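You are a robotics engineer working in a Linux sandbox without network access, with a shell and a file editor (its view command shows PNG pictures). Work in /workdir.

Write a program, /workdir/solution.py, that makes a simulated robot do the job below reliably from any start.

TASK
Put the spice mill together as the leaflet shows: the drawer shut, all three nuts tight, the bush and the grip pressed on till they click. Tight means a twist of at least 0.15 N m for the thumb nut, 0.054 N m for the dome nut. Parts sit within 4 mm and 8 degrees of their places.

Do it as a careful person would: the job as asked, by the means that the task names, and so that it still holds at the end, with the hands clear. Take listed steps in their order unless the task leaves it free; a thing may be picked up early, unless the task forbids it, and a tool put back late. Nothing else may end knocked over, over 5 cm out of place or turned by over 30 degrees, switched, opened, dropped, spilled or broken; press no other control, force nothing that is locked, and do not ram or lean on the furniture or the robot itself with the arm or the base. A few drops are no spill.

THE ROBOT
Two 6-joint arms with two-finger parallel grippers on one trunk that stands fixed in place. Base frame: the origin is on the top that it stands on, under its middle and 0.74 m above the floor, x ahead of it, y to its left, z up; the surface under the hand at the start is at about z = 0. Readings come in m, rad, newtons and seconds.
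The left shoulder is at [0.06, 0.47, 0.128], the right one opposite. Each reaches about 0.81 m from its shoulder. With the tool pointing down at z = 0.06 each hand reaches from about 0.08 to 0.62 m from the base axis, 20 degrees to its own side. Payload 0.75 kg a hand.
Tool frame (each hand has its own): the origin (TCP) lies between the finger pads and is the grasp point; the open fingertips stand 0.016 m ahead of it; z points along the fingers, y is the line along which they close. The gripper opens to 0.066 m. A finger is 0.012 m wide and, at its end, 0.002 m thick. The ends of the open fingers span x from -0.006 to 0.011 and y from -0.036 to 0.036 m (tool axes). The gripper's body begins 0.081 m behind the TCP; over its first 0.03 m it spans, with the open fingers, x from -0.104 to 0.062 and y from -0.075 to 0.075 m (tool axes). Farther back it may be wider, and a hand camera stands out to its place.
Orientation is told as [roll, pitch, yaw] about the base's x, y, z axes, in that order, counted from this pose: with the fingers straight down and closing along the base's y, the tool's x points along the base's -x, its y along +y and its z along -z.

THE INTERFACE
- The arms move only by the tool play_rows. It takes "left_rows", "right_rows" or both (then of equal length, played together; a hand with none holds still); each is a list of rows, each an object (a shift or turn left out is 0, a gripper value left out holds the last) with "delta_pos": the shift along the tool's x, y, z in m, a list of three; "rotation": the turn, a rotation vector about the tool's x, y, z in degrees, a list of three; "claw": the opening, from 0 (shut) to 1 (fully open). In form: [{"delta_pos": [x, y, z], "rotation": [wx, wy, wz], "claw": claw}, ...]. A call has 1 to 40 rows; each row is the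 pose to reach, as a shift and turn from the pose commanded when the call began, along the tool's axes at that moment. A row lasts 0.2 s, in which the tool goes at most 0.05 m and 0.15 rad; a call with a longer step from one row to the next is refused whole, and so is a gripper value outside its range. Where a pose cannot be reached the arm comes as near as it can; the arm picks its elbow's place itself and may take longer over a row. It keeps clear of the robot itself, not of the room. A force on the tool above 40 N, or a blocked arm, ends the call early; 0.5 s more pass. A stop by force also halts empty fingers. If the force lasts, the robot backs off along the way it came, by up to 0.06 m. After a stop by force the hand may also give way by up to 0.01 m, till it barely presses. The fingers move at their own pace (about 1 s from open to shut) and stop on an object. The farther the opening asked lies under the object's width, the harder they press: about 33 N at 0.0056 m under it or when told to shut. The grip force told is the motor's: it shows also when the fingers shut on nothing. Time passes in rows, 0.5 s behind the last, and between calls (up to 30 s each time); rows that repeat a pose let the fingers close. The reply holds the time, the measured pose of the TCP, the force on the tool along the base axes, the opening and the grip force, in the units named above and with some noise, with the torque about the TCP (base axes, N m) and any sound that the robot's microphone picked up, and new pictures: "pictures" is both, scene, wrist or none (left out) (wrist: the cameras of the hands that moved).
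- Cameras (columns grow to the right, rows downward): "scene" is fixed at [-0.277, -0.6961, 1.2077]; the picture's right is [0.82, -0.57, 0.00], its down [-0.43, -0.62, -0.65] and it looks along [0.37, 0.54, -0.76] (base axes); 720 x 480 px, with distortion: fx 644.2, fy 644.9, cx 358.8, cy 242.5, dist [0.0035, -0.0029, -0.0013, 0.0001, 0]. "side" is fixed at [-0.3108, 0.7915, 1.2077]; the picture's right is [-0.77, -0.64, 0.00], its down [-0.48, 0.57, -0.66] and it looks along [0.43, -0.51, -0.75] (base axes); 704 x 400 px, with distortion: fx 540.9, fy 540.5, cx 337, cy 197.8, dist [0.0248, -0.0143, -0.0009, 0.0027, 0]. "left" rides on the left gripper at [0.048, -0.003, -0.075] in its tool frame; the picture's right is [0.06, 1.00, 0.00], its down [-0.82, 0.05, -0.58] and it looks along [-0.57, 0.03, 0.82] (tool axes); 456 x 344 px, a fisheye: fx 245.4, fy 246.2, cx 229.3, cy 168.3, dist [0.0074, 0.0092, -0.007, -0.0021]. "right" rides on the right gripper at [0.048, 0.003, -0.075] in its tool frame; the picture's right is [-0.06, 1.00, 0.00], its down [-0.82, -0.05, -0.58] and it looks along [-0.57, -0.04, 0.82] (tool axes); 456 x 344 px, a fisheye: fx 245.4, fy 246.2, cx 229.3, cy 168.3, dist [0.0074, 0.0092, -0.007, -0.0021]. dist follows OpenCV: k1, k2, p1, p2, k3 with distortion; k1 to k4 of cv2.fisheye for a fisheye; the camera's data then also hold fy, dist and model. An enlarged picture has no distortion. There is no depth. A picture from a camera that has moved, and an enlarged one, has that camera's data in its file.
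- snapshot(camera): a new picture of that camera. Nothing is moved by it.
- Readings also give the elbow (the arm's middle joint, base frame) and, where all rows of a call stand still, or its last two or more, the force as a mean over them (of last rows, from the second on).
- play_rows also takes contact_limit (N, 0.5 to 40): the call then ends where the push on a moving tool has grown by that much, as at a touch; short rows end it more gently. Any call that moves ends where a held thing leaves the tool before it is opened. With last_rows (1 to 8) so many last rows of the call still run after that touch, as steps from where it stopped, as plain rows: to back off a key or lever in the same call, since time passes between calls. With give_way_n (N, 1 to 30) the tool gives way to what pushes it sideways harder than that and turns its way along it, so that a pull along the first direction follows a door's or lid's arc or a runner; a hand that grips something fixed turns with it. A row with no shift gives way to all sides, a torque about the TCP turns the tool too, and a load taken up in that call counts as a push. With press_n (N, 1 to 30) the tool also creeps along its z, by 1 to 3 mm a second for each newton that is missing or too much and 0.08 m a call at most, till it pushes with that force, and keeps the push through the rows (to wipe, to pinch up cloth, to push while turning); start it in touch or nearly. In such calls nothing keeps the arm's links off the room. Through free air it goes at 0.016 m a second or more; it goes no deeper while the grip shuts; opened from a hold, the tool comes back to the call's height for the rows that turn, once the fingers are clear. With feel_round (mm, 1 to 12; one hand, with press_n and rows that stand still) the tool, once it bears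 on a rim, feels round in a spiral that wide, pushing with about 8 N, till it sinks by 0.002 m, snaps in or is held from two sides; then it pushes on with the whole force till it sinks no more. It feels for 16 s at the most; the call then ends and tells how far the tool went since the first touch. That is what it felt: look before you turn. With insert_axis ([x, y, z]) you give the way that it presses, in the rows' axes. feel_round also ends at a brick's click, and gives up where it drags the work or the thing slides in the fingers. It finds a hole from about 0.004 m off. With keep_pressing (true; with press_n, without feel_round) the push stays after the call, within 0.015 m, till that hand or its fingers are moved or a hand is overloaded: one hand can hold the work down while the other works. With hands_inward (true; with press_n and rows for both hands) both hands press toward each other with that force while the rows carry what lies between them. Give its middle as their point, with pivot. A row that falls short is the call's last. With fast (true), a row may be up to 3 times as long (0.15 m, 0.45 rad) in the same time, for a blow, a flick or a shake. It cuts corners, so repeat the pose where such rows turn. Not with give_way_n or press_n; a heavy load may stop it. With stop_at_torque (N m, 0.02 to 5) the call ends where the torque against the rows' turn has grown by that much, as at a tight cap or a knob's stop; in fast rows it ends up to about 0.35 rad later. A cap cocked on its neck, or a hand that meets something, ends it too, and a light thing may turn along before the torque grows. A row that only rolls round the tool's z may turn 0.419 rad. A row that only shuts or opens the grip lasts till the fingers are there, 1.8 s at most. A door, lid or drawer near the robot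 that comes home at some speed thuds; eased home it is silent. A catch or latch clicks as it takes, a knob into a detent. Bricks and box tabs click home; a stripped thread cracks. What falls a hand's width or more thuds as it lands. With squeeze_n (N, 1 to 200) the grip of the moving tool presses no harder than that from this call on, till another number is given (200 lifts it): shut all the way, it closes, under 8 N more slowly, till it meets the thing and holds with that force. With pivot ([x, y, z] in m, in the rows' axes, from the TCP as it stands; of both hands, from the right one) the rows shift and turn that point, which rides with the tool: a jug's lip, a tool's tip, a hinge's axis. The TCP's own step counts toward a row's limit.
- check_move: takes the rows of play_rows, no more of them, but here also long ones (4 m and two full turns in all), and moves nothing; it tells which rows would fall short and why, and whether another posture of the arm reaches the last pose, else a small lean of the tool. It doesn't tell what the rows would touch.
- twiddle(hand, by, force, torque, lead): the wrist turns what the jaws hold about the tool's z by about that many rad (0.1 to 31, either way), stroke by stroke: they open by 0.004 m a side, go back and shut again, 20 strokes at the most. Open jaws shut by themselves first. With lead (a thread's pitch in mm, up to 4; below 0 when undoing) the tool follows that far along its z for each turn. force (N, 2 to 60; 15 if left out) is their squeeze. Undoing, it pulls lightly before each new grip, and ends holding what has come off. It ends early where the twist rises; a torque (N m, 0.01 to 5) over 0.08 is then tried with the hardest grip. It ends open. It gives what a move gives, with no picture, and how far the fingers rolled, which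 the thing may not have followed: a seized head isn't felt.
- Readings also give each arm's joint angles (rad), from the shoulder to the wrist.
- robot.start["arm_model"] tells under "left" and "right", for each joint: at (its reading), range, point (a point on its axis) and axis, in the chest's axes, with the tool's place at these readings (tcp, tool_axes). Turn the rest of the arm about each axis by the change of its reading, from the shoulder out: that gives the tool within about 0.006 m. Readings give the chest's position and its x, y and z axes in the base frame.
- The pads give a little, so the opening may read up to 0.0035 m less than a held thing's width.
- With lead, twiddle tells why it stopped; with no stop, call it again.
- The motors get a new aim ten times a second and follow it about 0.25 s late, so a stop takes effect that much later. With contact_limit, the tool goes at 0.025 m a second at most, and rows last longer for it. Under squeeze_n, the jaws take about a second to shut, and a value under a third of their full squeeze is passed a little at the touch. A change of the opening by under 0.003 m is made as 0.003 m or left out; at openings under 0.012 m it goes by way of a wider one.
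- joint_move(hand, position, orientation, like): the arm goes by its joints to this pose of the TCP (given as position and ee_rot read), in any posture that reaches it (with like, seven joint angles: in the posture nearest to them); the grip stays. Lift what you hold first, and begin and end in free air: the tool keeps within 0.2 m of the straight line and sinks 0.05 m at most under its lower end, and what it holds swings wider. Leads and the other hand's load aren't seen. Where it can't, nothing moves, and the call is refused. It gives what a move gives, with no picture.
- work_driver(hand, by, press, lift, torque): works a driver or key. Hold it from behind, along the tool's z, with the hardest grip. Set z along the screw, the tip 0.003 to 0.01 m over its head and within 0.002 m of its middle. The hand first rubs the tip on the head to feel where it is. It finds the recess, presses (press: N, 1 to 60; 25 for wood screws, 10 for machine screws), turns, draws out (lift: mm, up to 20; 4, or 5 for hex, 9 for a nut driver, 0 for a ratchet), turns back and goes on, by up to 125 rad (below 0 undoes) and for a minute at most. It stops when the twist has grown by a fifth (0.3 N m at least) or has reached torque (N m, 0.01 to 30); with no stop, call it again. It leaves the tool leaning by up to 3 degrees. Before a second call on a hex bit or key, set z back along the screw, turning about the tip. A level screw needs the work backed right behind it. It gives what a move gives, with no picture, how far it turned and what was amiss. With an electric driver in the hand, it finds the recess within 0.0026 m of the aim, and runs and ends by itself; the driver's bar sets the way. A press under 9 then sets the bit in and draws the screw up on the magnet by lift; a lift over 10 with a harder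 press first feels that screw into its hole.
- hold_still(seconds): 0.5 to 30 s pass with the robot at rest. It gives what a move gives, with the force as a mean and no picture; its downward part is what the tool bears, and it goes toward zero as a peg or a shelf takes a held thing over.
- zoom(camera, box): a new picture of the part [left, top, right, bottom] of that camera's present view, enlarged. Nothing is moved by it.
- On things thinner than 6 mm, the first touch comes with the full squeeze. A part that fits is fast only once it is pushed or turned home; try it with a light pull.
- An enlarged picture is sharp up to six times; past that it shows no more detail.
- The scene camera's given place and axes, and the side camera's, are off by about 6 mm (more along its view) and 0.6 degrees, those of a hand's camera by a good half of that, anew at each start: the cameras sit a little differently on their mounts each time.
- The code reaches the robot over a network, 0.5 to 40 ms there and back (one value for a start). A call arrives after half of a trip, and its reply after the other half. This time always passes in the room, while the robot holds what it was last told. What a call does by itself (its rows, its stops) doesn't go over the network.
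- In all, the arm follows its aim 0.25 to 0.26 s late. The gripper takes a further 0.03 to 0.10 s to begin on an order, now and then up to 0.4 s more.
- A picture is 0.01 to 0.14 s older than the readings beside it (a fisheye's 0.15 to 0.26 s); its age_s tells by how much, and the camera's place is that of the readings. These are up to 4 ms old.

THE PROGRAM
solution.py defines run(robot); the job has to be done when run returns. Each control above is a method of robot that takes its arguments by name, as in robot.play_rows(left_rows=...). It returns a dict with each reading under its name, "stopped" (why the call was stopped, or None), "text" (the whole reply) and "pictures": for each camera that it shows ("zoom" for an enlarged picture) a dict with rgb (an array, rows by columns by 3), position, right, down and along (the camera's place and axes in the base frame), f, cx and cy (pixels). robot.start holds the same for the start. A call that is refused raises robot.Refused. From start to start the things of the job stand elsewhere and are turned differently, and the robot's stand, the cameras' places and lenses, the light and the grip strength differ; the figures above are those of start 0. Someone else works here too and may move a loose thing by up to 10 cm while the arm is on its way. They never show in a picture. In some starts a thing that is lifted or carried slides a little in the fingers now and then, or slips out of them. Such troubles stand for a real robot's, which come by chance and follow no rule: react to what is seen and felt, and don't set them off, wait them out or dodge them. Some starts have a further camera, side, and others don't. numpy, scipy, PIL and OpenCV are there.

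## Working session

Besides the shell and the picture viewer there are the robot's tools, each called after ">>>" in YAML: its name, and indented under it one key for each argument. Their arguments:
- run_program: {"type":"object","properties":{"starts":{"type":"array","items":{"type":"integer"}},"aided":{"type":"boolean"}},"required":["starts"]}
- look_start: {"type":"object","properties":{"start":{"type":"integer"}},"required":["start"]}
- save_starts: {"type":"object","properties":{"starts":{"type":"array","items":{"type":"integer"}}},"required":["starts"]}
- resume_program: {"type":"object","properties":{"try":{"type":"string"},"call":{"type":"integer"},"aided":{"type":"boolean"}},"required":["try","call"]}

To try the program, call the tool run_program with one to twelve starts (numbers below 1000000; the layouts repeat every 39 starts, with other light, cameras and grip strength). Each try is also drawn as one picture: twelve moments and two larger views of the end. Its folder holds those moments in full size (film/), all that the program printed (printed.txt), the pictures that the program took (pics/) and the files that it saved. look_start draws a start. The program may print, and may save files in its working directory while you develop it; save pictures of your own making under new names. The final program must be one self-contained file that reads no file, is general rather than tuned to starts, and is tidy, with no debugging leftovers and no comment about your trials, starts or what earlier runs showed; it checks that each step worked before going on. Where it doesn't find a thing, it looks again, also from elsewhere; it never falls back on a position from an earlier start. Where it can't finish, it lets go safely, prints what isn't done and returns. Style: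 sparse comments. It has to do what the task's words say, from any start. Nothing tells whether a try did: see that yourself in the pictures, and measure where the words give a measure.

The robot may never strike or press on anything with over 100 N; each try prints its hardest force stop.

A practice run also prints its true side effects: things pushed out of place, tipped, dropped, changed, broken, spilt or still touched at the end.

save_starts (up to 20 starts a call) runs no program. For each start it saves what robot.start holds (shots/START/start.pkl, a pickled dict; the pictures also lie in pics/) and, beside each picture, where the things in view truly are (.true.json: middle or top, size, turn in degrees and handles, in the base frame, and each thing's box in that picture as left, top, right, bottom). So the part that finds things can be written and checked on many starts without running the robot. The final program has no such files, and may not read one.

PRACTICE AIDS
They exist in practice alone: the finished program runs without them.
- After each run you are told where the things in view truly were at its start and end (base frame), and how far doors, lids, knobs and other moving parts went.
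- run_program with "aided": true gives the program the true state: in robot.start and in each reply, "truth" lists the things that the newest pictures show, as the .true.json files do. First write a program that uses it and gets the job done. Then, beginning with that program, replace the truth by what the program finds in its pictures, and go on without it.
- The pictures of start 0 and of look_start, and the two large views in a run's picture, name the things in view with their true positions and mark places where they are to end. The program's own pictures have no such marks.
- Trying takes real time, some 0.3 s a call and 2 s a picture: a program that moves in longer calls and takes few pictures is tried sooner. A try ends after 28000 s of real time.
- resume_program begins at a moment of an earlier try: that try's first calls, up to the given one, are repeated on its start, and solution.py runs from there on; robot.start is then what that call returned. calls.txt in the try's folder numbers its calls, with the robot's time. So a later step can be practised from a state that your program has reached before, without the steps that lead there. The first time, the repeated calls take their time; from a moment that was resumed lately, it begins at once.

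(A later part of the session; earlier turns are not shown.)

```bash
cd /workdir && ls && wc -l src/* exp/* t*.py && cat src/base0.py
```

```text
__pycache__
build.sh
dev.py
exp
mont.py
pics
plot.py
runs
shots
solution.py
src
start0
t1.py
t2.py
t3.py
t4.py
t5.py
t6.py
v
  209 src/base0.py
  265 src/vis0.py
    9 exp/e1.py
   26 exp/e2.py
   33 exp/e3.py
   36 exp/e4.py
   27 t1.py
   45 t2.py
   12 t3.py
   26 t4.py
   46 t5.py
   38 t6.py
  772 total
import math
import pickle
import time

import cv2
import numpy as np
from scipy.spatial import ConvexHull
from scipy.spatial.transform import Rotation

DOWN = np.diag([-1.0, 1.0, -1.0])
EZ = np.array([0.0, 0.0, 1.0])


def unit(v):
    v = np.asarray(v, float)
    return v / np.linalg.norm(v)


def rot(v):
    return cv2.Rodrigues(np.asarray(v, float).reshape(3, 1))[0]


def rotvec(R):
    return Rotation.from_matrix(R).as_rotvec()


def rz(a):
    return rot([0, 0, a])


def pose(R=None, p=(0, 0, 0)):
    T = np.eye(4)
    if R is not None:
        T[:3, :3] = R
    T[:3, 3] = p
    return T


def inv(T):
    return pose(T[:3, :3].T, -T[:3, :3].T @ T[:3, 3])


def apply(T, P):
    return np.asarray(P, float) @ T[:3, :3].T + T[:3, 3]


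def wrap(a, period=2 * math.pi):
    return (a + period / 2) % period - period / 2


def tool_R(heading, lean=0.0, roll=0.0):
    return rz(heading) @ rot([0, -lean, 0]) @ DOWN @ rz(roll)


class Hand:
    def __init__(self, robot, side):
        self.robot, self.side = robot, side
        self.take(robot.start)
        self.cmd = self.T.copy()

    def take(self, r):
        s = self.side
        self.r = r
        self.T = pose(Rotation.from_euler('xyz', r[s + '_ee_rot']).as_matrix() @ DOWN, r[s + '_position'])
        self.q = np.array(r[s + '_joint angles'])
        self.f = np.array(r[s + '_contact_force'])
        self.tq = np.array(r[s + '_torque'])
        self.opening = r[s + '_opening']
        return r

    def joint(self, T, **kw):
        e = Rotation.from_matrix(T[:3, :3] @ DOWN.T).as_euler('xyz')
        r = self.robot.joint_move(hand=self.side, position=[float(x) for x in T[:3, 3]], orientation=[float(x) for x in e], **kw)
        self.cmd = T.copy()
        return self.take(r)

    def rows(self, poses, claw=None, **kw):
        rows = []
        for i, T in enumerate(poses):
            D = inv(self.cmd) @ T
            row = {'delta_pos': [float(x) for x in D[:3, 3]], 'rotation': [float(x) for x in np.degrees(rotvec(D[:3, :3]))]}
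            if claw is not None:
                row['claw'] = claw
            rows.append(row)
        r = self.robot.play_rows(**{self.side + '_rows': rows}, **kw)
        self.cmd = poses[-1].copy()
        return self.take(r)

    def go(self, T, step=0.03, turn=0.12, hold=0, **kw):
        A = self.cmd
        w = rotvec(A[:3, :3].T @ T[:3, :3])
        d = T[:3, 3] - A[:3, 3]
        n = max(1, math.ceil(max(np.linalg.norm(d) / step, np.linalg.norm(w) / turn)))
        ps = [pose(A[:3, :3] @ rot(w * i / n), A[:3, 3] + d * i / n) for i in range(1, n + 1)] + [T] * hold
        while ps:
            r = self.rows(ps[:40], **kw)
            ps = ps[40:]
            if r['stopped']:
                break
        return r


def project(pic, P):
    R = np.array([pic['right'], pic['down'], pic['along']])
    c = (np.atleast_2d(P) - pic['position']) @ R.T
    r = np.hypot(c[:, 0], c[:, 1])
    if pic.get('model') == 'fisheye':
        th = np.arctan2(r, c[:, 2])
        k = pic['dist']
        s = th * (1 + k[0] * th**2 + k[1] * th**4 + k[2] * th**6 + k[3] * th**8) / np.maximum(r, 1e-9)
    else:
        s = 1 / c[:, 2]
    return np.c_[c[:, 0] * s * pic['f'] + pic['cx'], c[:, 1] * s * pic.get('fy', pic['f']) + pic['cy']]


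SHOULDER = {'left': np.array([0.06, 0.47, 0.128]), 'right': np.array([0.06, -0.47, 0.128])}
UPPER, FORE, WRIST = math.hypot(0.06, 0.3), 0.3, 0.1997
BEND = math.atan2(0.06, 0.3)
LO = np.array([-3.054, -1.815, 0.035, -3.054, -1.8326, -3.054])
HI = np.array([3.054, 1.2217, 3.1067, 3.054, 2.199, 3.054])


def ry(a):
    c, s = math.cos(a), math.sin(a)
    return np.array([[c, 0, s], [0, 1, 0], [-s, 0, c]])


def rz(a):
    c, s = math.cos(a), math.sin(a)
    return np.array([[c, -s, 0], [s, c, 0], [0, 0, 1]])


def fk(side, q):
    s = 1 if side == 'right' else -1
    A = rz(s * q[0])
    elbow = SHOULDER[side] + A @ ry(q[1]) @ [0.06, 0, 0.3]
    B = A @ ry(q[1] + q[2])
    wrist = elbow + B[:, 2] * FORE
    R = B @ rz(s * q[3]) @ ry(q[4]) @ rz(s * q[5])
    return pose(R, wrist + R[:, 2] * WRIST)


def ik(side, T, flip=False):
    s = 1 if side == 'right' else -1
    w = T[:3, 3] - T[:3, 2] * WRIST - SHOULDER[side]
    h, r, d = math.atan2(w[1], w[0]), math.hypot(w[0], w[1]), np.linalg.norm(w)
    if d > UPPER + FORE - 1e-4 or d < 0.05:
        return None
    a = math.acos((UPPER**2 + d * d - FORE**2) / (2 * UPPER * d))
    e = math.pi - math.acos((UPPER**2 + FORE**2 - d * d) / (2 * UPPER * FORE))
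    q1, q2 = math.atan2(r, w[2]) - a - BEND, e + BEND
    M = (rz(h) @ ry(q1 + q2)).T @ T[:3, :3]
    g = -1 if flip else 1
    q4 = g * math.acos(np.clip(M[2, 2], -1, 1))
    q3, q5 = math.atan2(g * M[1, 2], g * M[0, 2]), math.atan2(g * M[2, 1], -g * M[2, 0])
    q = np.array([s * h, q1, q2, s * q3, q4, s * q5])
    return q if np.all(q >= LO) and np.all(q <= HI) else None


def heading(side, p):
    return math.atan2(p[1] - SHOULDER[side][1], p[0] - SHOULDER[side][0])


def cam_look(side, eye, target):
    a = unit(np.array(target) - eye)
    hd = math.atan2(a[1], a[0]); el = math.acos(-a[2])
    R = tool_R(hd, el - math.radians(35))
    return pose(R, np.array(eye) - R @ [0.048, 0, -0.075])


def show(h, tag=''):
    e = inv(h.cmd) @ h.T
    print(tag, h.side, 't', h.r['t'], 'err mm', np.round((h.T[:3,3]-h.cmd[:3,3])*1000,1), 'deg', np.round(np.degrees(rotvec(e[:3,:3])),2), 'f', h.f, 'q', h.q, h.r['stopped'])


def unproject_px(pic, px):
    px = np.atleast_2d(px).astype(float)
    x = (px[:, 0] - pic['cx']) / pic['f']
    y = (px[:, 1] - pic['cy']) / pic.get('fy', pic['f'])
    if pic.get('model') == 'fisheye':
        k = pic['dist']
        rd = np.hypot(x, y)
        th = rd.copy()
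        for _ in range(5):
            th = rd / (1 + k[0] * th**2 + k[1] * th**4 + k[2] * th**6 + k[3] * th**8)
        s = np.sin(th) / np.maximum(rd, 1e-9)
        c = np.c_[x * s, y * s, np.cos(th)]
    else:
        c = np.c_[x, y, np.ones_like(x)]
        c /= np.linalg.norm(c, axis=1)[:, None]
    return c @ np.array([pic['right'], pic['down'], pic['along']])


def zoom_at(robot, side, pic, P, radius):
    c = project(pic, np.array([P]))[0]
    r = max(radius / np.linalg.norm(np.array(P) - pic['position']) * pic['f'], 20)
    box = [max(0, c[0] - r), max(0, c[1] - r), min(455, c[0] + r), min(343, c[1] + r)]
    return robot.zoom(camera=side, box=[int(b) for b in box])['pictures']['zoom']


LOG = []


def rec(h, pic, tag):
    LOG.append({'tag': tag, 'side': h.side, 'q': np.delete(h.q, 2), 'T': h.T.copy(), 'cmd': h.cmd.copy(), 'opening': h.opening, 'pic': pic, 't': h.r['t'], 'f': h.f})


def dump():
    pickle.dump(LOG, open('log.pkl', 'wb'))
```

```bash
cd /workdir && cat src/vis0.py && cat t1.py t2.py t5.py t6.py
```

```text
# ---------------------------------------------------------------- shapes

class Lathe:
    """A turned solid: (r, z) corners in mm, counter-clockwise round its section."""

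    def __init__(self, profile, at=(0, 0, 0), R=None, soft=()):
        self.pr = np.array(profile, float) / 1000
        self.T = pose(R, np.array(at) / 1000)
        self.soft = soft
        a, b = self.pr, np.roll(self.pr, -1, 0)
        keep = (a[:, 0] > 0) | (b[:, 0] > 0)
        self.a, self.b = a[keep], b[keep]

    def hits(self, P, D):
        o, d = (P - self.T[:3, 3]) @ self.T[:3, :3], D @ self.T[:3, :3]
        dz = np.where(np.abs(d[:, 2]) < 1e-9, 1e-9, d[:, 2])
        best = np.full(len(P), np.inf)
        dd, od, oo = (d[:, :2]**2).sum(1), (o[:, :2] * d[:, :2]).sum(1), (o[:, :2]**2).sum(1)
        for (r0, z0), (r1, z1) in zip(self.a, self.b):
            if abs(z1 - z0) < 1e-6:
                t = (z0 - o[:, 2]) / dz
                rr = oo + 2 * od * t + dd * t * t
                best = np.where((t > 0) & (t < best) & (rr >= min(r0, r1)**2) & (rr <= max(r0, r1)**2), t, best)
                continue
            k = (r1 - r0) / (z1 - z0)
            u, v = r0 + k * (o[:, 2] - z0), k * dz
            A, B, C = dd - v * v, od - u * v, oo - u * u
            A = np.where(np.abs(A) < 1e-12, 1e-12, A)
            disc = B * B - A * C
            root = np.sqrt(np.maximum(disc, 0))
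            for t in ((-B - root) / A, (-B + root) / A):
                z = o[:, 2] + t * dz
                best = np.where((disc > 0) & (t > 0) & (t < best) & (z >= min(z0, z1)) & (z <= max(z0, z1)), t, best)
        return best

    def edges(self, eye, step):
        e = (eye - self.T[:3, 3]) @ self.T[:3, :3]
        out, n = [], len(self.pr)
        for i, (r, z) in enumerate(self.pr):
            (rp, zp), (rn, zn) = self.pr[i - 1], self.pr[(i + 1) % n]
            n0, n1 = unit([z - zp, rp - r]), unit([zn - z, r - rn])
            if r > 0:
                m = max(12, int(2 * math.pi * r / step))
                a = (np.arange(m) + 0.5) * 2 * math.pi / m
                c, s, one = np.cos(a), np.sin(a), np.ones(m)
                P, N = np.c_[r * c, r * s, z * one], unit(n0 + n1)
                v = e - P
                rad = v[:, 0] * c + v[:, 1] * s
                outline = (rad * n0[0] + v[:, 2] * n0[1]) * (rad * n1[0] + v[:, 2] * n1[1]) < 0
                rows = np.c_[P, -s, c, 0 * one, N[0] * c, N[0] * s, N[1] * one, outline]
                out.append(rows[outline] if i in self.soft else rows)
            length = math.hypot(rn - r, zn - z)
            if zn > z + 1e-6 and max(r, rn) > 0:
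                cos = -(n1[1] * (e[2] - z) - n1[0] * r) / (n1[0] * max(math.hypot(e[0], e[1]), 1e-9))
                if abs(cos) < 1:
                    m = max(1, round(length / step))
                    t = (np.arange(m) + 0.5) / m
                    for a in math.atan2(e[1], e[0]) + np.array([1, -1]) * math.acos(cos):
                        c, s = math.cos(a), math.sin(a)
                        rr = r + (rn - r) * t
                        rest = [(rn - r) * c / length, (rn - r) * s / length, (zn - z) / length, n1[0] * c, n1[0] * s, n1[1], 1]
                        out.append(np.c_[rr * c, rr * s, z + (zn - z) * t, np.tile(rest, (m, 1))])
        E = np.vstack(out)
        R = self.T[:3, :3].T
        return np.c_[apply(self.T, E[:, :3]), E[:, 3:6] @ R, E[:, 6:9] @ R, E[:, 9]]


class Hull:
    """The convex hull of some corners, in mm."""

    def __init__(self, corners):
        self.V = np.array(corners, float) / 1000
        h = ConvexHull(self.V)
        self.planes = np.unique(h.equations.round(7), axis=0)
        self.lines = []
        for i, (face, others) in enumerate(zip(h.simplices, h.neighbors)):
            for k, j in enumerate(others):
                if j > i and h.equations[i, :3] @ h.equations[j, :3] < 0.999:
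                    a, b = self.V[np.delete(face, k)]
                    self.lines.append((a, b, h.equations[i, :3], h.equations[j, :3]))

    def hits(self, P, D):
        den = D @ self.planes[:, :3].T
        den = np.where(np.abs(den) < 1e-12, 1e-12, den)
        t = -(P @ self.planes[:, :3].T + self.planes[:, 3]) / den
        t0, t1 = np.where(den < 0, t, -np.inf).max(1), np.where(den > 0, t, np.inf).min(1)
        return np.where((t0 < t1) & (t1 > 0), np.maximum(t0, 0), np.inf)

    def edges(self, eye, step):
        out = [np.zeros((0, 10))]
        for a, b, n0, n1 in self.lines:
            f0, f1 = n0 @ (eye - a) > 0, n1 @ (eye - a) > 0
            if f0 or f1:
                m = max(1, round(np.linalg.norm(b - a) / step))
                t = (np.arange(m)[:, None] + 0.5) / m
                out.append(np.c_[a + (b - a) * t, np.tile([*unit(b - a), *unit(n0 + n1), f0 != f1], (m, 1))])
        return np.vstack(out)


def box(xs, ys, zs):
    return Hull([(x, y, z) for x in xs for y in ys for z in zs])


def tube(r_in, r_out, z0, z1, at=(0, 0, 0)):
    return Lathe([(r_in, z0), (r_out, z0), (r_out, z1), (r_in, z1)], at)


def first_hit(bodies, P, D):
    best = np.full(len(P), np.inf)
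    for shape, T in bodies:
        o, d = (P - T[:3, 3]) @ T[:3, :3], D @ T[:3, :3]
        for solid in shape:
            best = np.minimum(best, solid.hits(o, d))
    return best


# ---------------------------------------------------------------- pictures

class View:
    """A picture; points and poses handed to it are in its camera's frame."""

    def __init__(self, pic):
        self.rgb = pic['rgb']
        self.h, self.w = self.rgb.shape[:2]
        self.f = np.array([pic['f'], pic.get('fy', pic['f'])])
        self.c = np.array([pic['cx'], pic['cy']])
        self.fisheye = pic.get('model') == 'fisheye'
        self.k = pic.get('dist', [0] * 5)
        U, _, V = np.linalg.svd(np.array([pic['right'], pic['down'], pic['along']]).T)
        self.told = pose(U @ V, pic['position'])
        self.maps = {}
        self.smooth = cv2.GaussianBlur(self.rgb.astype(np.float32), (0, 0), 0.7)
        self.log = np.log(self.smooth + 20)

    def bend(self, t):
        k, u = self.k, t * t
        return 1 + u * (k[0] + u * (k[1] + (u * (k[2] + u * k[3]) if self.fisheye else 0)))

    def pixels(self, P):
        r = np.maximum(np.hypot(P[:, 0], P[:, 1]), 1e-9)
        t = np.arctan2(r, P[:, 2]) if self.fisheye else np.minimum(r / np.maximum(P[:, 2], 1e-6), 20)
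        return P[:, :2] * (t * self.bend(np.minimum(t, 1.3)) / r)[:, None] * self.f + self.c

    def rays(self, px):
        u = (px - self.c) / self.f
        r = t = np.maximum(np.hypot(u[:, 0], u[:, 1]), 1e-9)
        for _ in range(4):
            t = r / self.bend(np.minimum(t, 1.3))
        t = t if self.fisheye else np.arctan(t)
        return np.c_[u * (np.sin(t) / r)[:, None], np.cos(t)]

    def inside(self, px, margin=3):
        ok = (px[:, 0] > margin) & (px[:, 1] > margin) & (px[:, 0] < self.w - 1 - margin) & (px[:, 1] < self.h - 1 - margin)
        return ok & (np.linalg.norm(px - self.c, axis=1) < 250) if self.fisheye else ok

    def sample(self, image, px):
        px = px.astype(np.float32).reshape(len(px), -1, 2)
        return cv2.remap(image, px, None, cv2.INTER_LINEAR, borderMode=cv2.BORDER_REPLICATE)

    def outline(self, shape, T, others=(), spacing=5, only=False):
        """Visible edge points of a shape: own-frame points, pixels, outward normals, outline flags."""
        eye = inv(T)[:3, 3]
        step = spacing * np.linalg.norm(eye) / self.f[0]
        E = np.vstack([np.c_[e, np.full(len(e), i)] for i, e in enumerate(s.edges(eye, step) for s in shape)])
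        P = apply(T, E[:, :3])
        px = self.pixels(P)
        keep = self.inside(px) & (P[:, 2] > 0.005) & ((E[:, 9] > 0) | (not only))
        E, P, px = E[keep], P[keep], px[keep]
        Q = P + E[:, 6:9] @ T[:3, :3].T * 3e-4
        dist = np.linalg.norm(Q, axis=1)
        keep = first_hit([(shape, T), *others], Q, -Q / dist[:, None]) > dist
        tangent = self.pixels(P + E[:, 3:6] @ T[:3, :3].T * 1e-4) - px
        size = np.linalg.norm(tangent, axis=1)
        keep &= size > 0.2e-4 * self.f[0] / dist
        n = np.c_[tangent[:, 1], -tangent[:, 0]] / np.maximum(size, 1e-12)[:, None]
        n *= np.where(((self.pixels(Q) - px) * n).sum(1) < 0, -1, 1)[:, None]
        return E[keep, :3], px[keep], n[keep], E[keep, 9] > 0, E[keep, 10].astype(int)

    def peaks(self, px, n, reach):
        """Offsets and strengths of the strongest colour steps along each normal."""
        s = np.arange(-reach - 2, reach + 3)
        line = px[:, None] + s[None, :, None] * n[:, None]
        side = np.c_[-n[:, 1], n[:, 0]][:, None]
        prof = sum(self.sample(self.smooth, line + k * side) for k in (-2, -1, 0, 1, 2)) / 5
        g = np.linalg.norm(prof[:, 2:] - prof[:, :-2], axis=2) / 2
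        a, b, c = g[:, :-2], g[:, 1:-1], g[:, 2:]
        top = np.where((b >= a) & (b > c), b, 0) / (prof[:, 2:-2].mean(2) + 20)
        off = s[2:-2] + 0.5 * (a - c) / np.minimum(a - 2 * b + c, -1e-9) * (top > 0)
        idx = np.argsort(-top, axis=1)[:, :4]
        return np.take_along_axis(off, idx, 1), np.take_along_axis(top, idx, 1)


def moved(T, d):
    return T @ pose(rot(d[3:]), d[:3])


def offset(A, B):
    D = inv(A) @ B
    return np.r_[D[:3, 3], rotvec(D[:3, :3])]


def responses(view, scale):
    """For eight edge directions, how clearly the picture shows such an edge near each pixel."""
    im = cv2.GaussianBlur(cv2.resize(view.log, None, fx=1 / scale, fy=1 / scale, interpolation=cv2.INTER_AREA), (0, 0), 0.6)
    gx, gy = cv2.Sobel(im, -1, 1, 0, scale=0.125), cv2.Sobel(im, -1, 0, 1, scale=0.125)
    xx, xy, yy = (gx * gx).sum(2), (gx * gy).sum(2), (gy * gy).sum(2)
    size = np.sqrt(xx + yy)
    gain = size / (size + 0.06) / (xx + yy + 1e-9)
    maps = []
    for a in np.arange(8) * math.pi / 4:
        m = np.maximum((xx - yy) * math.cos(a) + 2 * xy * math.sin(a), 0) * gain
        m = cv2.GaussianBlur(cv2.dilate(m.astype(np.float32), np.ones((3, 3))), (0, 0), 0.8)
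        maps.append(m - 0.7 * cv2.GaussianBlur(m, (0, 0), 6))
    return maps


def shifts(view, px, n, w, reach, scale):
    """Scores of an outline at all shifts within reach (pixels)."""
    if scale not in view.maps:
        view.maps[scale] = responses(view, scale)
    r = math.ceil(reach / scale)
    maps = [np.pad(m, r + 2) for m in view.maps[scale]]
    at = np.round((px + 0.5) / scale - 0.5).astype(int) + 2
    bins = np.round(np.arctan2(n[:, 1], n[:, 0]) * 8 / math.pi).astype(int) % 8
    total = np.zeros((2 * r + 1, 2 * r + 1), np.float32)
    for (x, y), b, k in zip(at, bins, w):
        total += k * maps[b][y:y + 2 * r + 1, x:x + 2 * r + 1]
    return total / max(w.sum(), 1e-6), r


def coarse(view, shape, T, others, reach, scale=3):
    P, px, n, ol, _ = view.outline(shape, T, others, 7)
    total, r = shifts(view, px, n, np.where(ol, 1, 0.5), reach, scale)
    y, x = np.unravel_index(total.argmax(), total.shape)
    mid = px.mean(0)
    a, b = view.rays(np.array([mid, mid + np.array([x - r, y - r]) * scale]))
    return pose(rot(np.cross(a, b))) @ T, total.max()


def refine(view, shape, T, prior, others=(), reaches=(10, 5, 3), keep=None, only=False):
    """Fits a pose to the picture's edges. prior: (pose, 6 x 6 information in its frame)."""
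    for reach in reaches:
        P, px, n, ol, idx = view.outline(shape, T, others, only=only)
        off, g = view.peaks(px, n, reach)
        w0 = g / (g + 0.04) * np.where(ol, 1, 0.6)[:, None] * (g > 0.012)
        for sigma in reach * np.array([0.6, 0.45, 0.3, 0.22]):
            X = apply(T, P)
            now = view.pixels(X)
            G = np.stack([((view.pixels(X + 1e-5 * e) - now) * n).sum(1) for e in T[:3, :3].T], 1) / 1e-5
            J = np.c_[G, np.cross(P, G)]
            r = off + ((px - now) * n).sum(1)[:, None]
            w = w0 / (1 + (r / sigma)**2)**2
            pick = w.argmax(1)[:, None]
            r, w = np.take_along_axis(r, pick, 1)[:, 0], np.take_along_axis(w, pick, 1)[:, 0]
            H = (J.T * w) @ J / 4
            T = moved(T, np.linalg.solve(H + prior[1], J.T @ (w * r) / 4 - prior[1] @ offset(prior[0], T)))
    if keep is not None:
        keep.update(P=P, px=px, n=n, r=r, w=w, idx=idx, ol=ol, J=J)
    return T, H, (w.sum() / len(w))


def info(mm, deg):
    return np.diag(1 / np.r_[np.ones(3) * np.array(mm) / 1000, np.ones(3) * np.radians(deg)]**2)
from dev import *
globals().update({k:v for k,v in load('src/base0.py','src/vis0.py').items() if k!='__name__'})
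from mont import mont
D=dict(tx=57.5,ty=78.5,tz=87,tz0=75,bx=67,by=84,bz=12,py=62,pr=7,pz=132,tr=3,pt=151,so=27.5,si=23.5,sz=93,wx=46,wy=56,oy=29,oz=55)
def mill(d):
    s=[box((-d['tx'],d['tx']),(-d['ty'],d['ty']),(d['tz0'],d['tz'])), box((-d['bx'],d['bx']),(-d['by'],d['by']),(0,d['bz']))]
    for g in (1,-1):
        s.append(Lathe([(0,d['tz']),(d['pr'],d['tz']),(d['pr'],d['pz']),(d['tr'],d['pz']),(d['tr'],d['pt']-1),(d['tr']-1,d['pt']),(0,d['pt'])],(0,g*d['py'],0)))
        s.append(box((-d['wx'],d['wx']),(g*d['oy'],g*d['wy']),(d['bz'],d['tz0'])))
    s.append(tube(d['si'],d['so'],d['tz'],d['sz']))
    return s
def draw(v,items,scale=1):
    im=cv2.resize(v.rgb,None,fx=scale,fy=scale,interpolation=cv2.INTER_CUBIC)
    for shape,T,*o in items:
        P,px,n,ol,idx=v.outline(shape,T,o[0] if o else ())
        for p,k in zip(px,ol): cv2.circle(im,(int(((p[0]+.5)*scale-.5)*16),int(((p[1]+.5)*scale-.5)*16)),12,(0,255,0) if k else (0,255,255),-1,cv2.LINE_AA,4)
    return im
if __name__=='__main__':
    L=pickle.load(open('runs/008_start0/log.pkl','rb'))
    W=pose(rz(0),[0.335,0,0])
    ims=[]
    for l in L:
        if l['tag']!='snap':
            v=View(l['pic']); t=time.time()
            ims.append(draw(v,[(mill(D),inv(v.told)@W)]))
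    print(time.time()-t)
    mont(ims[:2]+ims[2::5][:7],'v/a.png',3,0.8)
from t1 import *
def bundle(views,Ts,make,D,free,others=None,it=3,prior=info(30,10),extra=None,wide=5,only=False):
    D=dict(D)
    for k in range(it):
        S=np.zeros((len(free),len(free)));b=np.zeros(len(free));sc=[]
        for i,v in enumerate(views):
            o=others[i] if others else ()
            keep={}; ex=extra[i] if extra else (); shape=make(D,*ex)
            Ts[i],H,s=refine(v,shape,Ts[i],(Ts[i],prior),o,(5,3) if k<it-2 else (3,2),keep,only)
            sc.append(s)
            # dims jacobian by nearest outline of perturbed model
            from scipy.spatial import cKDTree
            P,px,n,ol,idx=v.outline(shape,Ts[i],o,only=only)
            off,g=v.peaks(px,n,wide if k<it-2 else 3)
            sig=wide*0.3 if k<it-2 else 0.8
            w=g/(g+0.04)*(g>0.012)/(1+(off/sig)**2)**2
            p=w.argmax(1)[:,None]; r=np.take_along_axis(off,p,1)[:,0]; w=np.take_along_axis(w,p,1)[:,0]
            X=apply(Ts[i],P)
            G=np.stack([((v.pixels(X+1e-5*e)-px)*n).sum(1) for e in Ts[i][:3,:3].T],1)/1e-5
            J=np.c_[G,np.cross(P,G)]
            K=np.zeros((len(P),len(free)))
            for j,name in enumerate(free):
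                E=dict(D);E[name]+=0.002
                P2,px2,n2,_,_=v.outline(make(E,*ex),Ts[i],o,only=only)
                d,ii=cKDTree(P2).query(P)
                K[:,j]=np.where(d<2e-5,((px2[ii]-px)*n).sum(1)/0.002,0)
            A=(J.T*w)@J+prior; B=(J.T*w)@K
            S+=(K.T*w)@K-B.T@np.linalg.solve(A,B); b+=K.T@(w*r)-B.T@np.linalg.solve(A,J.T@(w*r))
        d=np.linalg.solve(S+np.eye(len(free))*1,b)
        for j,name in enumerate(free): D[name]+=d[j]
        if k in (it-3,it-1): print(k,np.round(np.mean(sc),3),{n:round(float(D[n]),2) for n in free})
    return D
if __name__=='__main__':
    views=[];Ts=[]
    W=pose(rz(0),[0.335,0,0])
    for st in (0,39):
      L=pickle.load(open(f'runs/008_start{st}/log.pkl','rb'))
      for l in L[:2]+L[3::4]:
        v=View(l['pic']); T0=inv(v.told)@W
        T,s=coarse(v,mill(D),T0,(),70)
        T,H,s2=refine(v,mill(D),T,(T0,info(30,6)))
        views.append(v);Ts.append(T)
    D=bundle(views,Ts,mill,D,[k for k in D if k not in('py',)],it=7)
    ims=[draw(v,[(mill(D),T)]) for v,T in zip(views,Ts)]
    mont(ims[2::4][:9],'v/a.png',3,1)
from t2 import *
from scipy.optimize import least_squares
MOUNT={'left':pose(rot(np.radians([-28.09,-26.46,83.63])),[0.0479,-0.00295,-0.07475]),'right':pose(rot(np.radians([-26.87,-28.54,90.21])),[0.0479,0.0028,-0.0757])}
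F=dict(tw=5.2,y0=0.3,tt=1.5,z1=-40,xn=19,xf=24,yi=6,yo=25,cx=20,cz=-52,cr=8,c0=8,c1=27)
def fingers(d,op):
    s=[]
    for g in (1,-1):
        y=op*500+d['y0']
        A=[(x,g*(y+t),16) for x in (-d['tw'],d['tw']) for t in (0,d['tt'])]
        B=[(x,g*(y+t),d['z1']) for x in (-d['xf'],d['xn']) for t in (d['yi'],d['yo'])]
        C=[(d['cx']+d['cr']*math.cos(a),g*(y+t),d['cz']+d['cr']*math.sin(a)) for a in (0,0.6,1.2) for t in (d['c0'],d['c1'])]+[(x,g*(y+t),z) for x,z in ((-29,-52),(-24,-40),(d['xn']-4,-40),(-24,-85),(22,-85)) for t in (d['c0'],d['c1'])]
        s+=[Hull(A+B),Hull(C)]
    return s
if __name__=='__main__':
    views=[];ex=[];grp=[]
    for st in (0,39):
      L=pickle.load(open(f'runs/009_start{st}/log.pkl','rb'))
      for l in L:
        if l['tag'] in('fzoom','fsnap') and l['side']=='right':
            views.append(View(l['pic']));ex.append((l['opening'],));grp.append(st//39)
    # silhouette fit on masks
    masks=[]
    for v in views:
        m=((v.rgb[...,0].astype(int)-v.rgb[...,2]<42)&(v.rgb[...,0]<150)).astype(np.uint8); m=cv2.morphologyEx(m,cv2.MORPH_OPEN,np.ones((3,3)))
        sd=cv2.distanceTransform(1-m,cv2.DIST_L2,5)-cv2.distanceTransform(m,cv2.DIST_L2,5)
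        masks.append(sd)
    names=['y0','tt','xn','xf','yi','yo']
    def res(x):
        d=dict(F);d.update(zip(names,x[:6]));out=[]
        for v,e,g,sd in zip(views,ex,grp,masks):
            if e[0]<0.015: continue
            M=MOUNT['right']@pose(rot(x[9+6*g:12+6*g]*0.01),x[6+6*g:9+6*g]*0.001);T=inv(M)
            for s in (1,-1):
                y=e[0]*500+d['y0']; t=np.linspace(0,1,14)[:,None]
                a=np.array([d['tw'],s*(y+d['tt']),16]);b=np.array([d['xn'],s*(y+d['yo']),-40])
                c=np.array([-d['tw'],s*y,16]);f=np.array([-d['xf'],s*(y+d['yi']),-40])
                P=np.vstack([a+(b-a)*t*0.5,c+(f-c)*t*0.7,c+(np.array([d['tw'],s*y,16])-c)*t])/1000
                px=v.pixels(apply(T,P)); out.append(v.sample(sd,px)[:,0]*v.inside(px))
        return np.r_[np.concatenate(out),x[9:12]*3,x[15:18]*3,x[6:9]*0.1,x[12:15]*0.1]
    x=np.r_[[F[n] for n in names],[-3,4,2,0,0,0,0,0,0,0,0,0]]
    x=least_squares(res,x,loss='soft_l1',diff_step=None,x_scale=1,jac=lambda x:np.stack([(res(x+e*0.1)-res(x-e*0.1))/0.2 for e in np.eye(len(x))],1)).x
    print(x.round(2),np.median(np.abs(res(x))))
    F.update(zip(names,x[:6]))
    Ts=[inv(MOUNT['right']@pose(rot(x[9+6*g:12+6*g]*0.01),x[6+6*g:9+6*g]*0.001)) for g in grp]
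    ims=[draw(v,[(fingers(F,*e),T)]) for v,T,e in zip(views,Ts,ex)]
    mont(ims[:8],'v/a.png',4,0.85)
from t5 import *
F.update(y0=0.6,tt=1.0,xn=18,xf=22.5,yi=4.45,yo=21,cx=17.5,c0=5.5,c1=22)
D.update(tx=57.9,ty=78.9,tz=88,tz0=76,bx=67,by=84.3,bz=12,pr=7,pz=132.5,pt=151.2,so=28,si=23,sz=94.3,wx=46.2,wy=57,oy=29.3)
def cal_mount(v,side,op):
    sh=fingers(F,op);bl=[sh[0],sh[2]];oth=[sh[1],sh[3]]
    best=[]
    for dz in (-0.012,-0.008,-0.004,0,0.004,0.008,0.012):
        T0=inv(MOUNT[side]@pose(None,[0,0,dz]))
        T,s=coarse(v,bl,T0,[(oth,T0)],35,2); T=pose(T0[:3,:3],T[:3,3])
        T,H,s=refine(v,bl,T,(inv(MOUNT[side]),info(6,0.4)),[(oth,T)],(6,3,2),only=True)
        best.append((s,T))
    return inv(max(best,key=lambda b:b[0])[1]),max(b[0] for b in best)
if __name__=='__main__':
  out={}
  W=pose(rz(0),[0.335,0,0]); sh=mill(D); fi=fingers(F,0.0659)
  for st in (0,39,78):
    L=pickle.load(open(f'runs/008_start{st}/log.pkl','rb'))
    for side in('left','right'):
        sn=[l for l in L if l['tag']=='snap' and l['side']==side]
        ms=[cal_mount(View(l['pic']),side,0.0659) for l in sn[:5]]
        o=np.array([offset(MOUNT[side],m[0]) for m in ms]); M=moved(MOUNT[side],np.median(o,0))
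        print(st,side,(np.median(o,0)*[1e3,1e3,1e3,57,57,57]).round(2),(o.std(0)*[1e3,1e3,1e3,57,57,57]).round(2))
        rows=[];ims=[]
        for l in L:
          if l['tag']=='zoom' and l['side']==side:
            v=View(l['pic']); T0=inv(v.told)@W; oth=[(fi,inv(M))]
            c=[]
            for dz in (-0.015,0,0.015):
              for a in (-0.06,0,0.06):
                T,s=coarse(v,sh,pose(rz(a),[0,0,dz])@T0,oth,70)
                c.append((s,T))
            c.sort(key=lambda b:-b[0])
            T,H,s=max((refine(v,sh,T,(T0,info(30,6)),oth,(10,6,4,3,2)) for _,T in c[:3]),key=lambda r:r[2])
            rows.append(dict(T=T,H=H,s=s,told=v.told,l={k:l[k] for k in l if k!='pic'}))
            ims.append(draw(v,[(sh,T,oth)]))
        out[st,side]=(M,rows)
        print([round(float(r['s']),2) for r in rows])
  pickle.dump(out,open('v/millfits.pkl','wb'))
```

```bash
cd /workdir && cat exp/e3.py exp/e4.py dev.py mont.py build.sh; ls runs v | head -80; ls shots/0 shots/0/pics; cat shots/0/pics/*scene.true.json | head -60
```

```text
def run(robot):
    L, R = Hand(robot, 'left'), Hand(robot, 'right')
    rng = np.random.default_rng(1)
    c = np.array([0.345,0.04,0.07])
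    R.joint(pose(tool_R(0),[0.3,-0.45,0.25]))
    for cam,box in (('scene',[345,215,465,335]),('side',[295,155,395,245])):
        rec(L, robot.zoom(camera=cam,box=box)['pictures']['zoom'], cam)
    for h in (L,R):
        n=0
        while n<22:
            hd = heading(h.side,c)+rng.uniform(-0.9,0.9); el=rng.uniform(25,80); dist=rng.uniform(0.24,0.33)
            a = np.array([math.cos(hd)*math.sin(math.radians(el)),math.sin(hd)*math.sin(math.radians(el)),-math.cos(math.radians(el))])
            T = cam_look(h.side, c-a*dist, c)
            T = T@pose(rz(rng.uniform(-0.3,0.3)))
            q = ik(h.side,T)
            if q is None or T[2,3]<0.17 or abs(q[3])>1.3 or q[4]<0.3: continue
            if np.linalg.norm((T[:2,3]-T[:2,2]*0.15))<0.2: continue
            n+=1
            h.go(T,hold=5); show(h)
            pic = robot.snapshot(camera=h.side)['pictures'][h.side]
            z = zoom_at(robot,h.side,pic,c,0.135)
            h.take(robot.hold_still(seconds=0.5))
            rec(h,pic,'snap'); rec(h,z,'zoom')
        if h is L:
            T = pose(tool_R(-1.0),[0.3,0.15,0.2]); h.go(T,hold=5); show(h,'start')
            for ax in range(3):
                for d in [1]*6+[-1]*6:
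                    T = T.copy(); T[ax,3]+=d*0.001
                    h.go(T,hold=1); print(ax,d,np.round((h.T[:3,3]-[0.3,0.15,0.2])*1000,1),h.f)
            for i in range(5):
                h.take(robot.hold_still(seconds=1)); print(np.round((h.T[:3,3]-[0.3,0.15,0.2])*1000,1),h.f)
        h.joint(pose(tool_R(0),[0.3,SHOULDER[h.side][1],0.25]))
    dump()
def run(robot):
    L, R = Hand(robot, 'left'), Hand(robot, 'right')
    def note(h,tag): 
        LOG.append({'tag':tag,'side':h.side,'T':h.T.copy(),'cmd':h.cmd.copy(),'t':h.r['t'],'f':h.f,'tq':h.tq,'opening':h.opening})
    for h in (L,R):
        h.joint(pose(tool_R(0),[0.3,SHOULDER[h.side][1]*0.9,0.16]))
        for claw in (1,0.6,0.3,0.0):
            h.rows([h.cmd]*2,claw=claw); h.take(robot.hold_still(seconds=0.5))
            rec(h,robot.snapshot(camera=h.side)['pictures'][h.side],'fsnap')
            rec(h,robot.zoom(camera=h.side,box=[120,60,340,280])['pictures']['zoom'],'fzoom')
        h.rows([h.cmd]*2,claw=1)
    # the right camera looks at the left gripper
    P=np.array([0.3,0.1,0.25])
    R.joint(cam_look('right',np.array([0.3,-0.17,0.27]),P+[0,0,0.03]))
    for yaw in (0,-0.78,-1.57,-2.3):
        L.joint(pose(tool_R(yaw),P)); L.take(robot.hold_still(seconds=0.5))
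        pic=robot.snapshot(camera='right')['pictures']['right']
        rec(L,pic,'osnap'); rec(L,zoom_at(robot,'right',pic,P+[0,0,0.04],0.085),'ozoom')
    R.joint(pose(tool_R(0),[0.3,-0.45,0.25]))
    for h,T in ((L,pose(tool_R(-1.0),[0.33,0.03,0.19])),(R,pose(tool_R(0.5),[0.3,-0.3,0.06]))):
        h.joint(T); note(h,'init')
        q0=ik(h.side,T)
        for i in range(6):
            h.take(robot.hold_still(seconds=1)); note(h,'hold')
        sg=np.array([1,-1,-1,1,1,1])
        for k in list(range(1,9))+list(range(7,-9,-1))+list(range(-7,1)):
            h.rows([fk(h.side,q0+sg*k*0.003)]); note(h,'ramp')
        for k in (4,0,-4,0,2,0,1,0):
            h.rows([fk(h.side,q0+sg*k*0.005)]); note(h,'step')
            for i in range(3):
                h.take(robot.hold_still(seconds=0.5)); note(h,'stephold')
        for k in (3,0,-3,0,1,0,-1,0):
            q=q0+sg*k*0.003
            h.rows([fk(h.side,q+sg*a*0.012) for a in (1,1,-0.8,-0.8,0.6,0.6,-0.45,-0.45,0.3,0.3,-0.15,-0.15,0)]); note(h,'dither')
        h.joint(pose(tool_R(0),[0.3,SHOULDER[h.side][1],0.25]))
    dump()
import sys,os,pickle,glob,json,time
def load(*files):
    g={'__name__':'sol'}
    src=''.join(open('/workdir/'+f).read() for f in files)
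    open('/tmp/_dev_src.py','w').write(src)
    exec(compile(src,'/tmp/_dev_src.py','exec'),g)
    return g
import sys
from PIL import Image, ImageDraw
def mont(files,out,cols=3,scale=1.0,label=True):
    ims=[Image.open(f).convert('RGB') if isinstance(f,str) else Image.fromarray(f) for f in files]
    if scale!=1: ims=[i.resize((int(i.width*scale),int(i.height*scale)),Image.LANCZOS) for i in ims]
    w=max(i.width for i in ims); h=max(i.height for i in ims)
    cols=min(cols,len(ims))
    W=Image.new('RGB',(w*cols,h*((len(ims)+cols-1)//cols)))
    d=ImageDraw.Draw(W)
    for k,i in enumerate(ims):
        W.paste(i,((k%cols)*w,(k//cols)*h))
        if label: d.text(((k%cols)*w+3,(k//cols)*h+3),files[k].split('/')[-1] if isinstance(files[k],str) else str(k),fill=(255,0,255))
    W.save(out)
if __name__=='__main__':
    mont(sys.argv[4:],sys.argv[1],int(sys.argv[2]),float(sys.argv[3]))
#!/bin/bash
cat "$@" > /workdir/solution.py
python3 -m py_compile /workdir/solution.py
runs:
001_start0
004_start0
005_start0
006_start0
007_start0
008_start0
008_start39
008_start78
009_start0
009_start39

v:
a.png
b.png
c.png
d.png
millfits.pkl
scenes_a.png
scenes_b.png
shots/0:
pics
start.pkl

shots/0/pics:
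000_left.json
000_left.png
000_left.true.json
000_right.json
000_right.png
000_right.true.json
000_scene.json
000_scene.png
000_scene.true.json
000_side.json
000_side.png
000_side.true.json
{"time_s": 0.0, "things": [{"name": "mill drawer", "centre": [0.104, 0.1, 0.021], "size": [0.064, 0.114, 0.042], "yaw": -91.0, "tilt": 0, "foot_top_z": [0.0, 0.042], "box": [274, 273, 325, 318]}, {"name": "grinding spindle", "centre": [0.306, 0.481, 0.01], "size": [0.03, 0.03, 0.137], "yaw": 40.0, "tilt": 96, "foot_top_z": [-0.015, 0.035], "box": [264, 162, 312, 178]}, {"name": "grinding ring", "centre": [0.201, -0.002, 0.01], "size": [0.046, 0.044, 0.019], "yaw": -79.0, "tilt": 0, "foot_top_z": [0.0, 0.019], "box": [348, 299, 369, 320]}, {"name": "brass hopper", "centre": [0.101, 0.286, 0.018], "size": [0.079, 0.079, 0.035], "yaw": -2.0, "tilt": 0, "foot_top_z": [0.0, 0.035], "box": [240, 230, 273, 260]}, {"name": "mill bridge", "centre": [0.378, 0.332, 0.006], "size": [0.146, 0.027, 0.011], "yaw": 153.0, "tilt": 0, "foot_top_z": [0.0, 0.011], "box": [313, 187, 369, 200]}, {"name": "spacer", "centre": [0.274, -0.114, 0.006], "size": [0.02, 0.019, 0.011], "yaw": -139.0, "tilt": 0, "foot_top_z": [0.0, 0.011], "box": [409, 324, 419, 334]}, {"name": "notched collar", "centre": [0.211, -0.126, 0.005], "size": [0.04, 0.038, 0.009], "yaw": 119.0, "tilt": 0, "foot_top_z": [0.0, 0.009], "box": [386, 338, 403, 356]}, {"name": "mill crank", "centre": [0.392, -0.149, 0.012], "size": [0.102, 0.024, 0.024], "yaw": 67.0, "tilt": 0, "foot_top_z": [0.0, 0.024], "box": [455, 295, 476, 334]}, {"name": "thumb nut", "centre": [0.44, -0.027, 0.007], "size": [0.027, 0.026, 0.014], "yaw": 46.0, "tilt": 0, "foot_top_z": [0.0, 0.014], "box": [442, 263, 452, 274]}, {"name": "thumb nut", "centre": [0.44, -0.36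, 0.007], "size": [0.027, 0.026, 0.014], "yaw": -18.0, "tilt": 0, "foot_top_z": [0.0, 0.014], "box": [542, 364, 556, 377]}, {"name": "nylon bush", "centre": [0.197, -0.062, 0.009], "size": [0.025, 0.024, 0.017], "yaw": 127.0, "tilt": 0, "foot_top_z": [0.0, 0.017], "box": [366, 322, 377, 334]}, {"name": "dome nut", "centre": [0.237, -0.208, 0.01], "size": [0.022, 0.021, 0.019], "yaw": -45.0, "tilt": 0, "foot_top_z": [0.0, 0.019], "box": [422, 362, 433, 373]}, {"name": "crank grip", "centre": [0.329, -0.413, 0.013], "size": [0.028, 0.028, 0.034], "yaw": -1.0, "tilt": 85, "foot_top_z": [-0.002, 0.029], "box": [519, 408, 539, 425]}, {"name": "spindle block", "centre": [0.445, 0.2, 0.011], "size": [0.07, 0.07, 0.022], "yaw": -90.0, "tilt": 0, "foot_top_z": [0.0, 0.022], "box": [373, 194, 410, 228]}, {"name": "split peas jar", "centre": [0.715, 0.65, 0.09], "size": [0.096, 0.096, 0.18], "yaw": -85.0, "tilt": 0, "foot_top_z": [0.0, 0.18], "box": [358, 31, 391, 100]}]}
```

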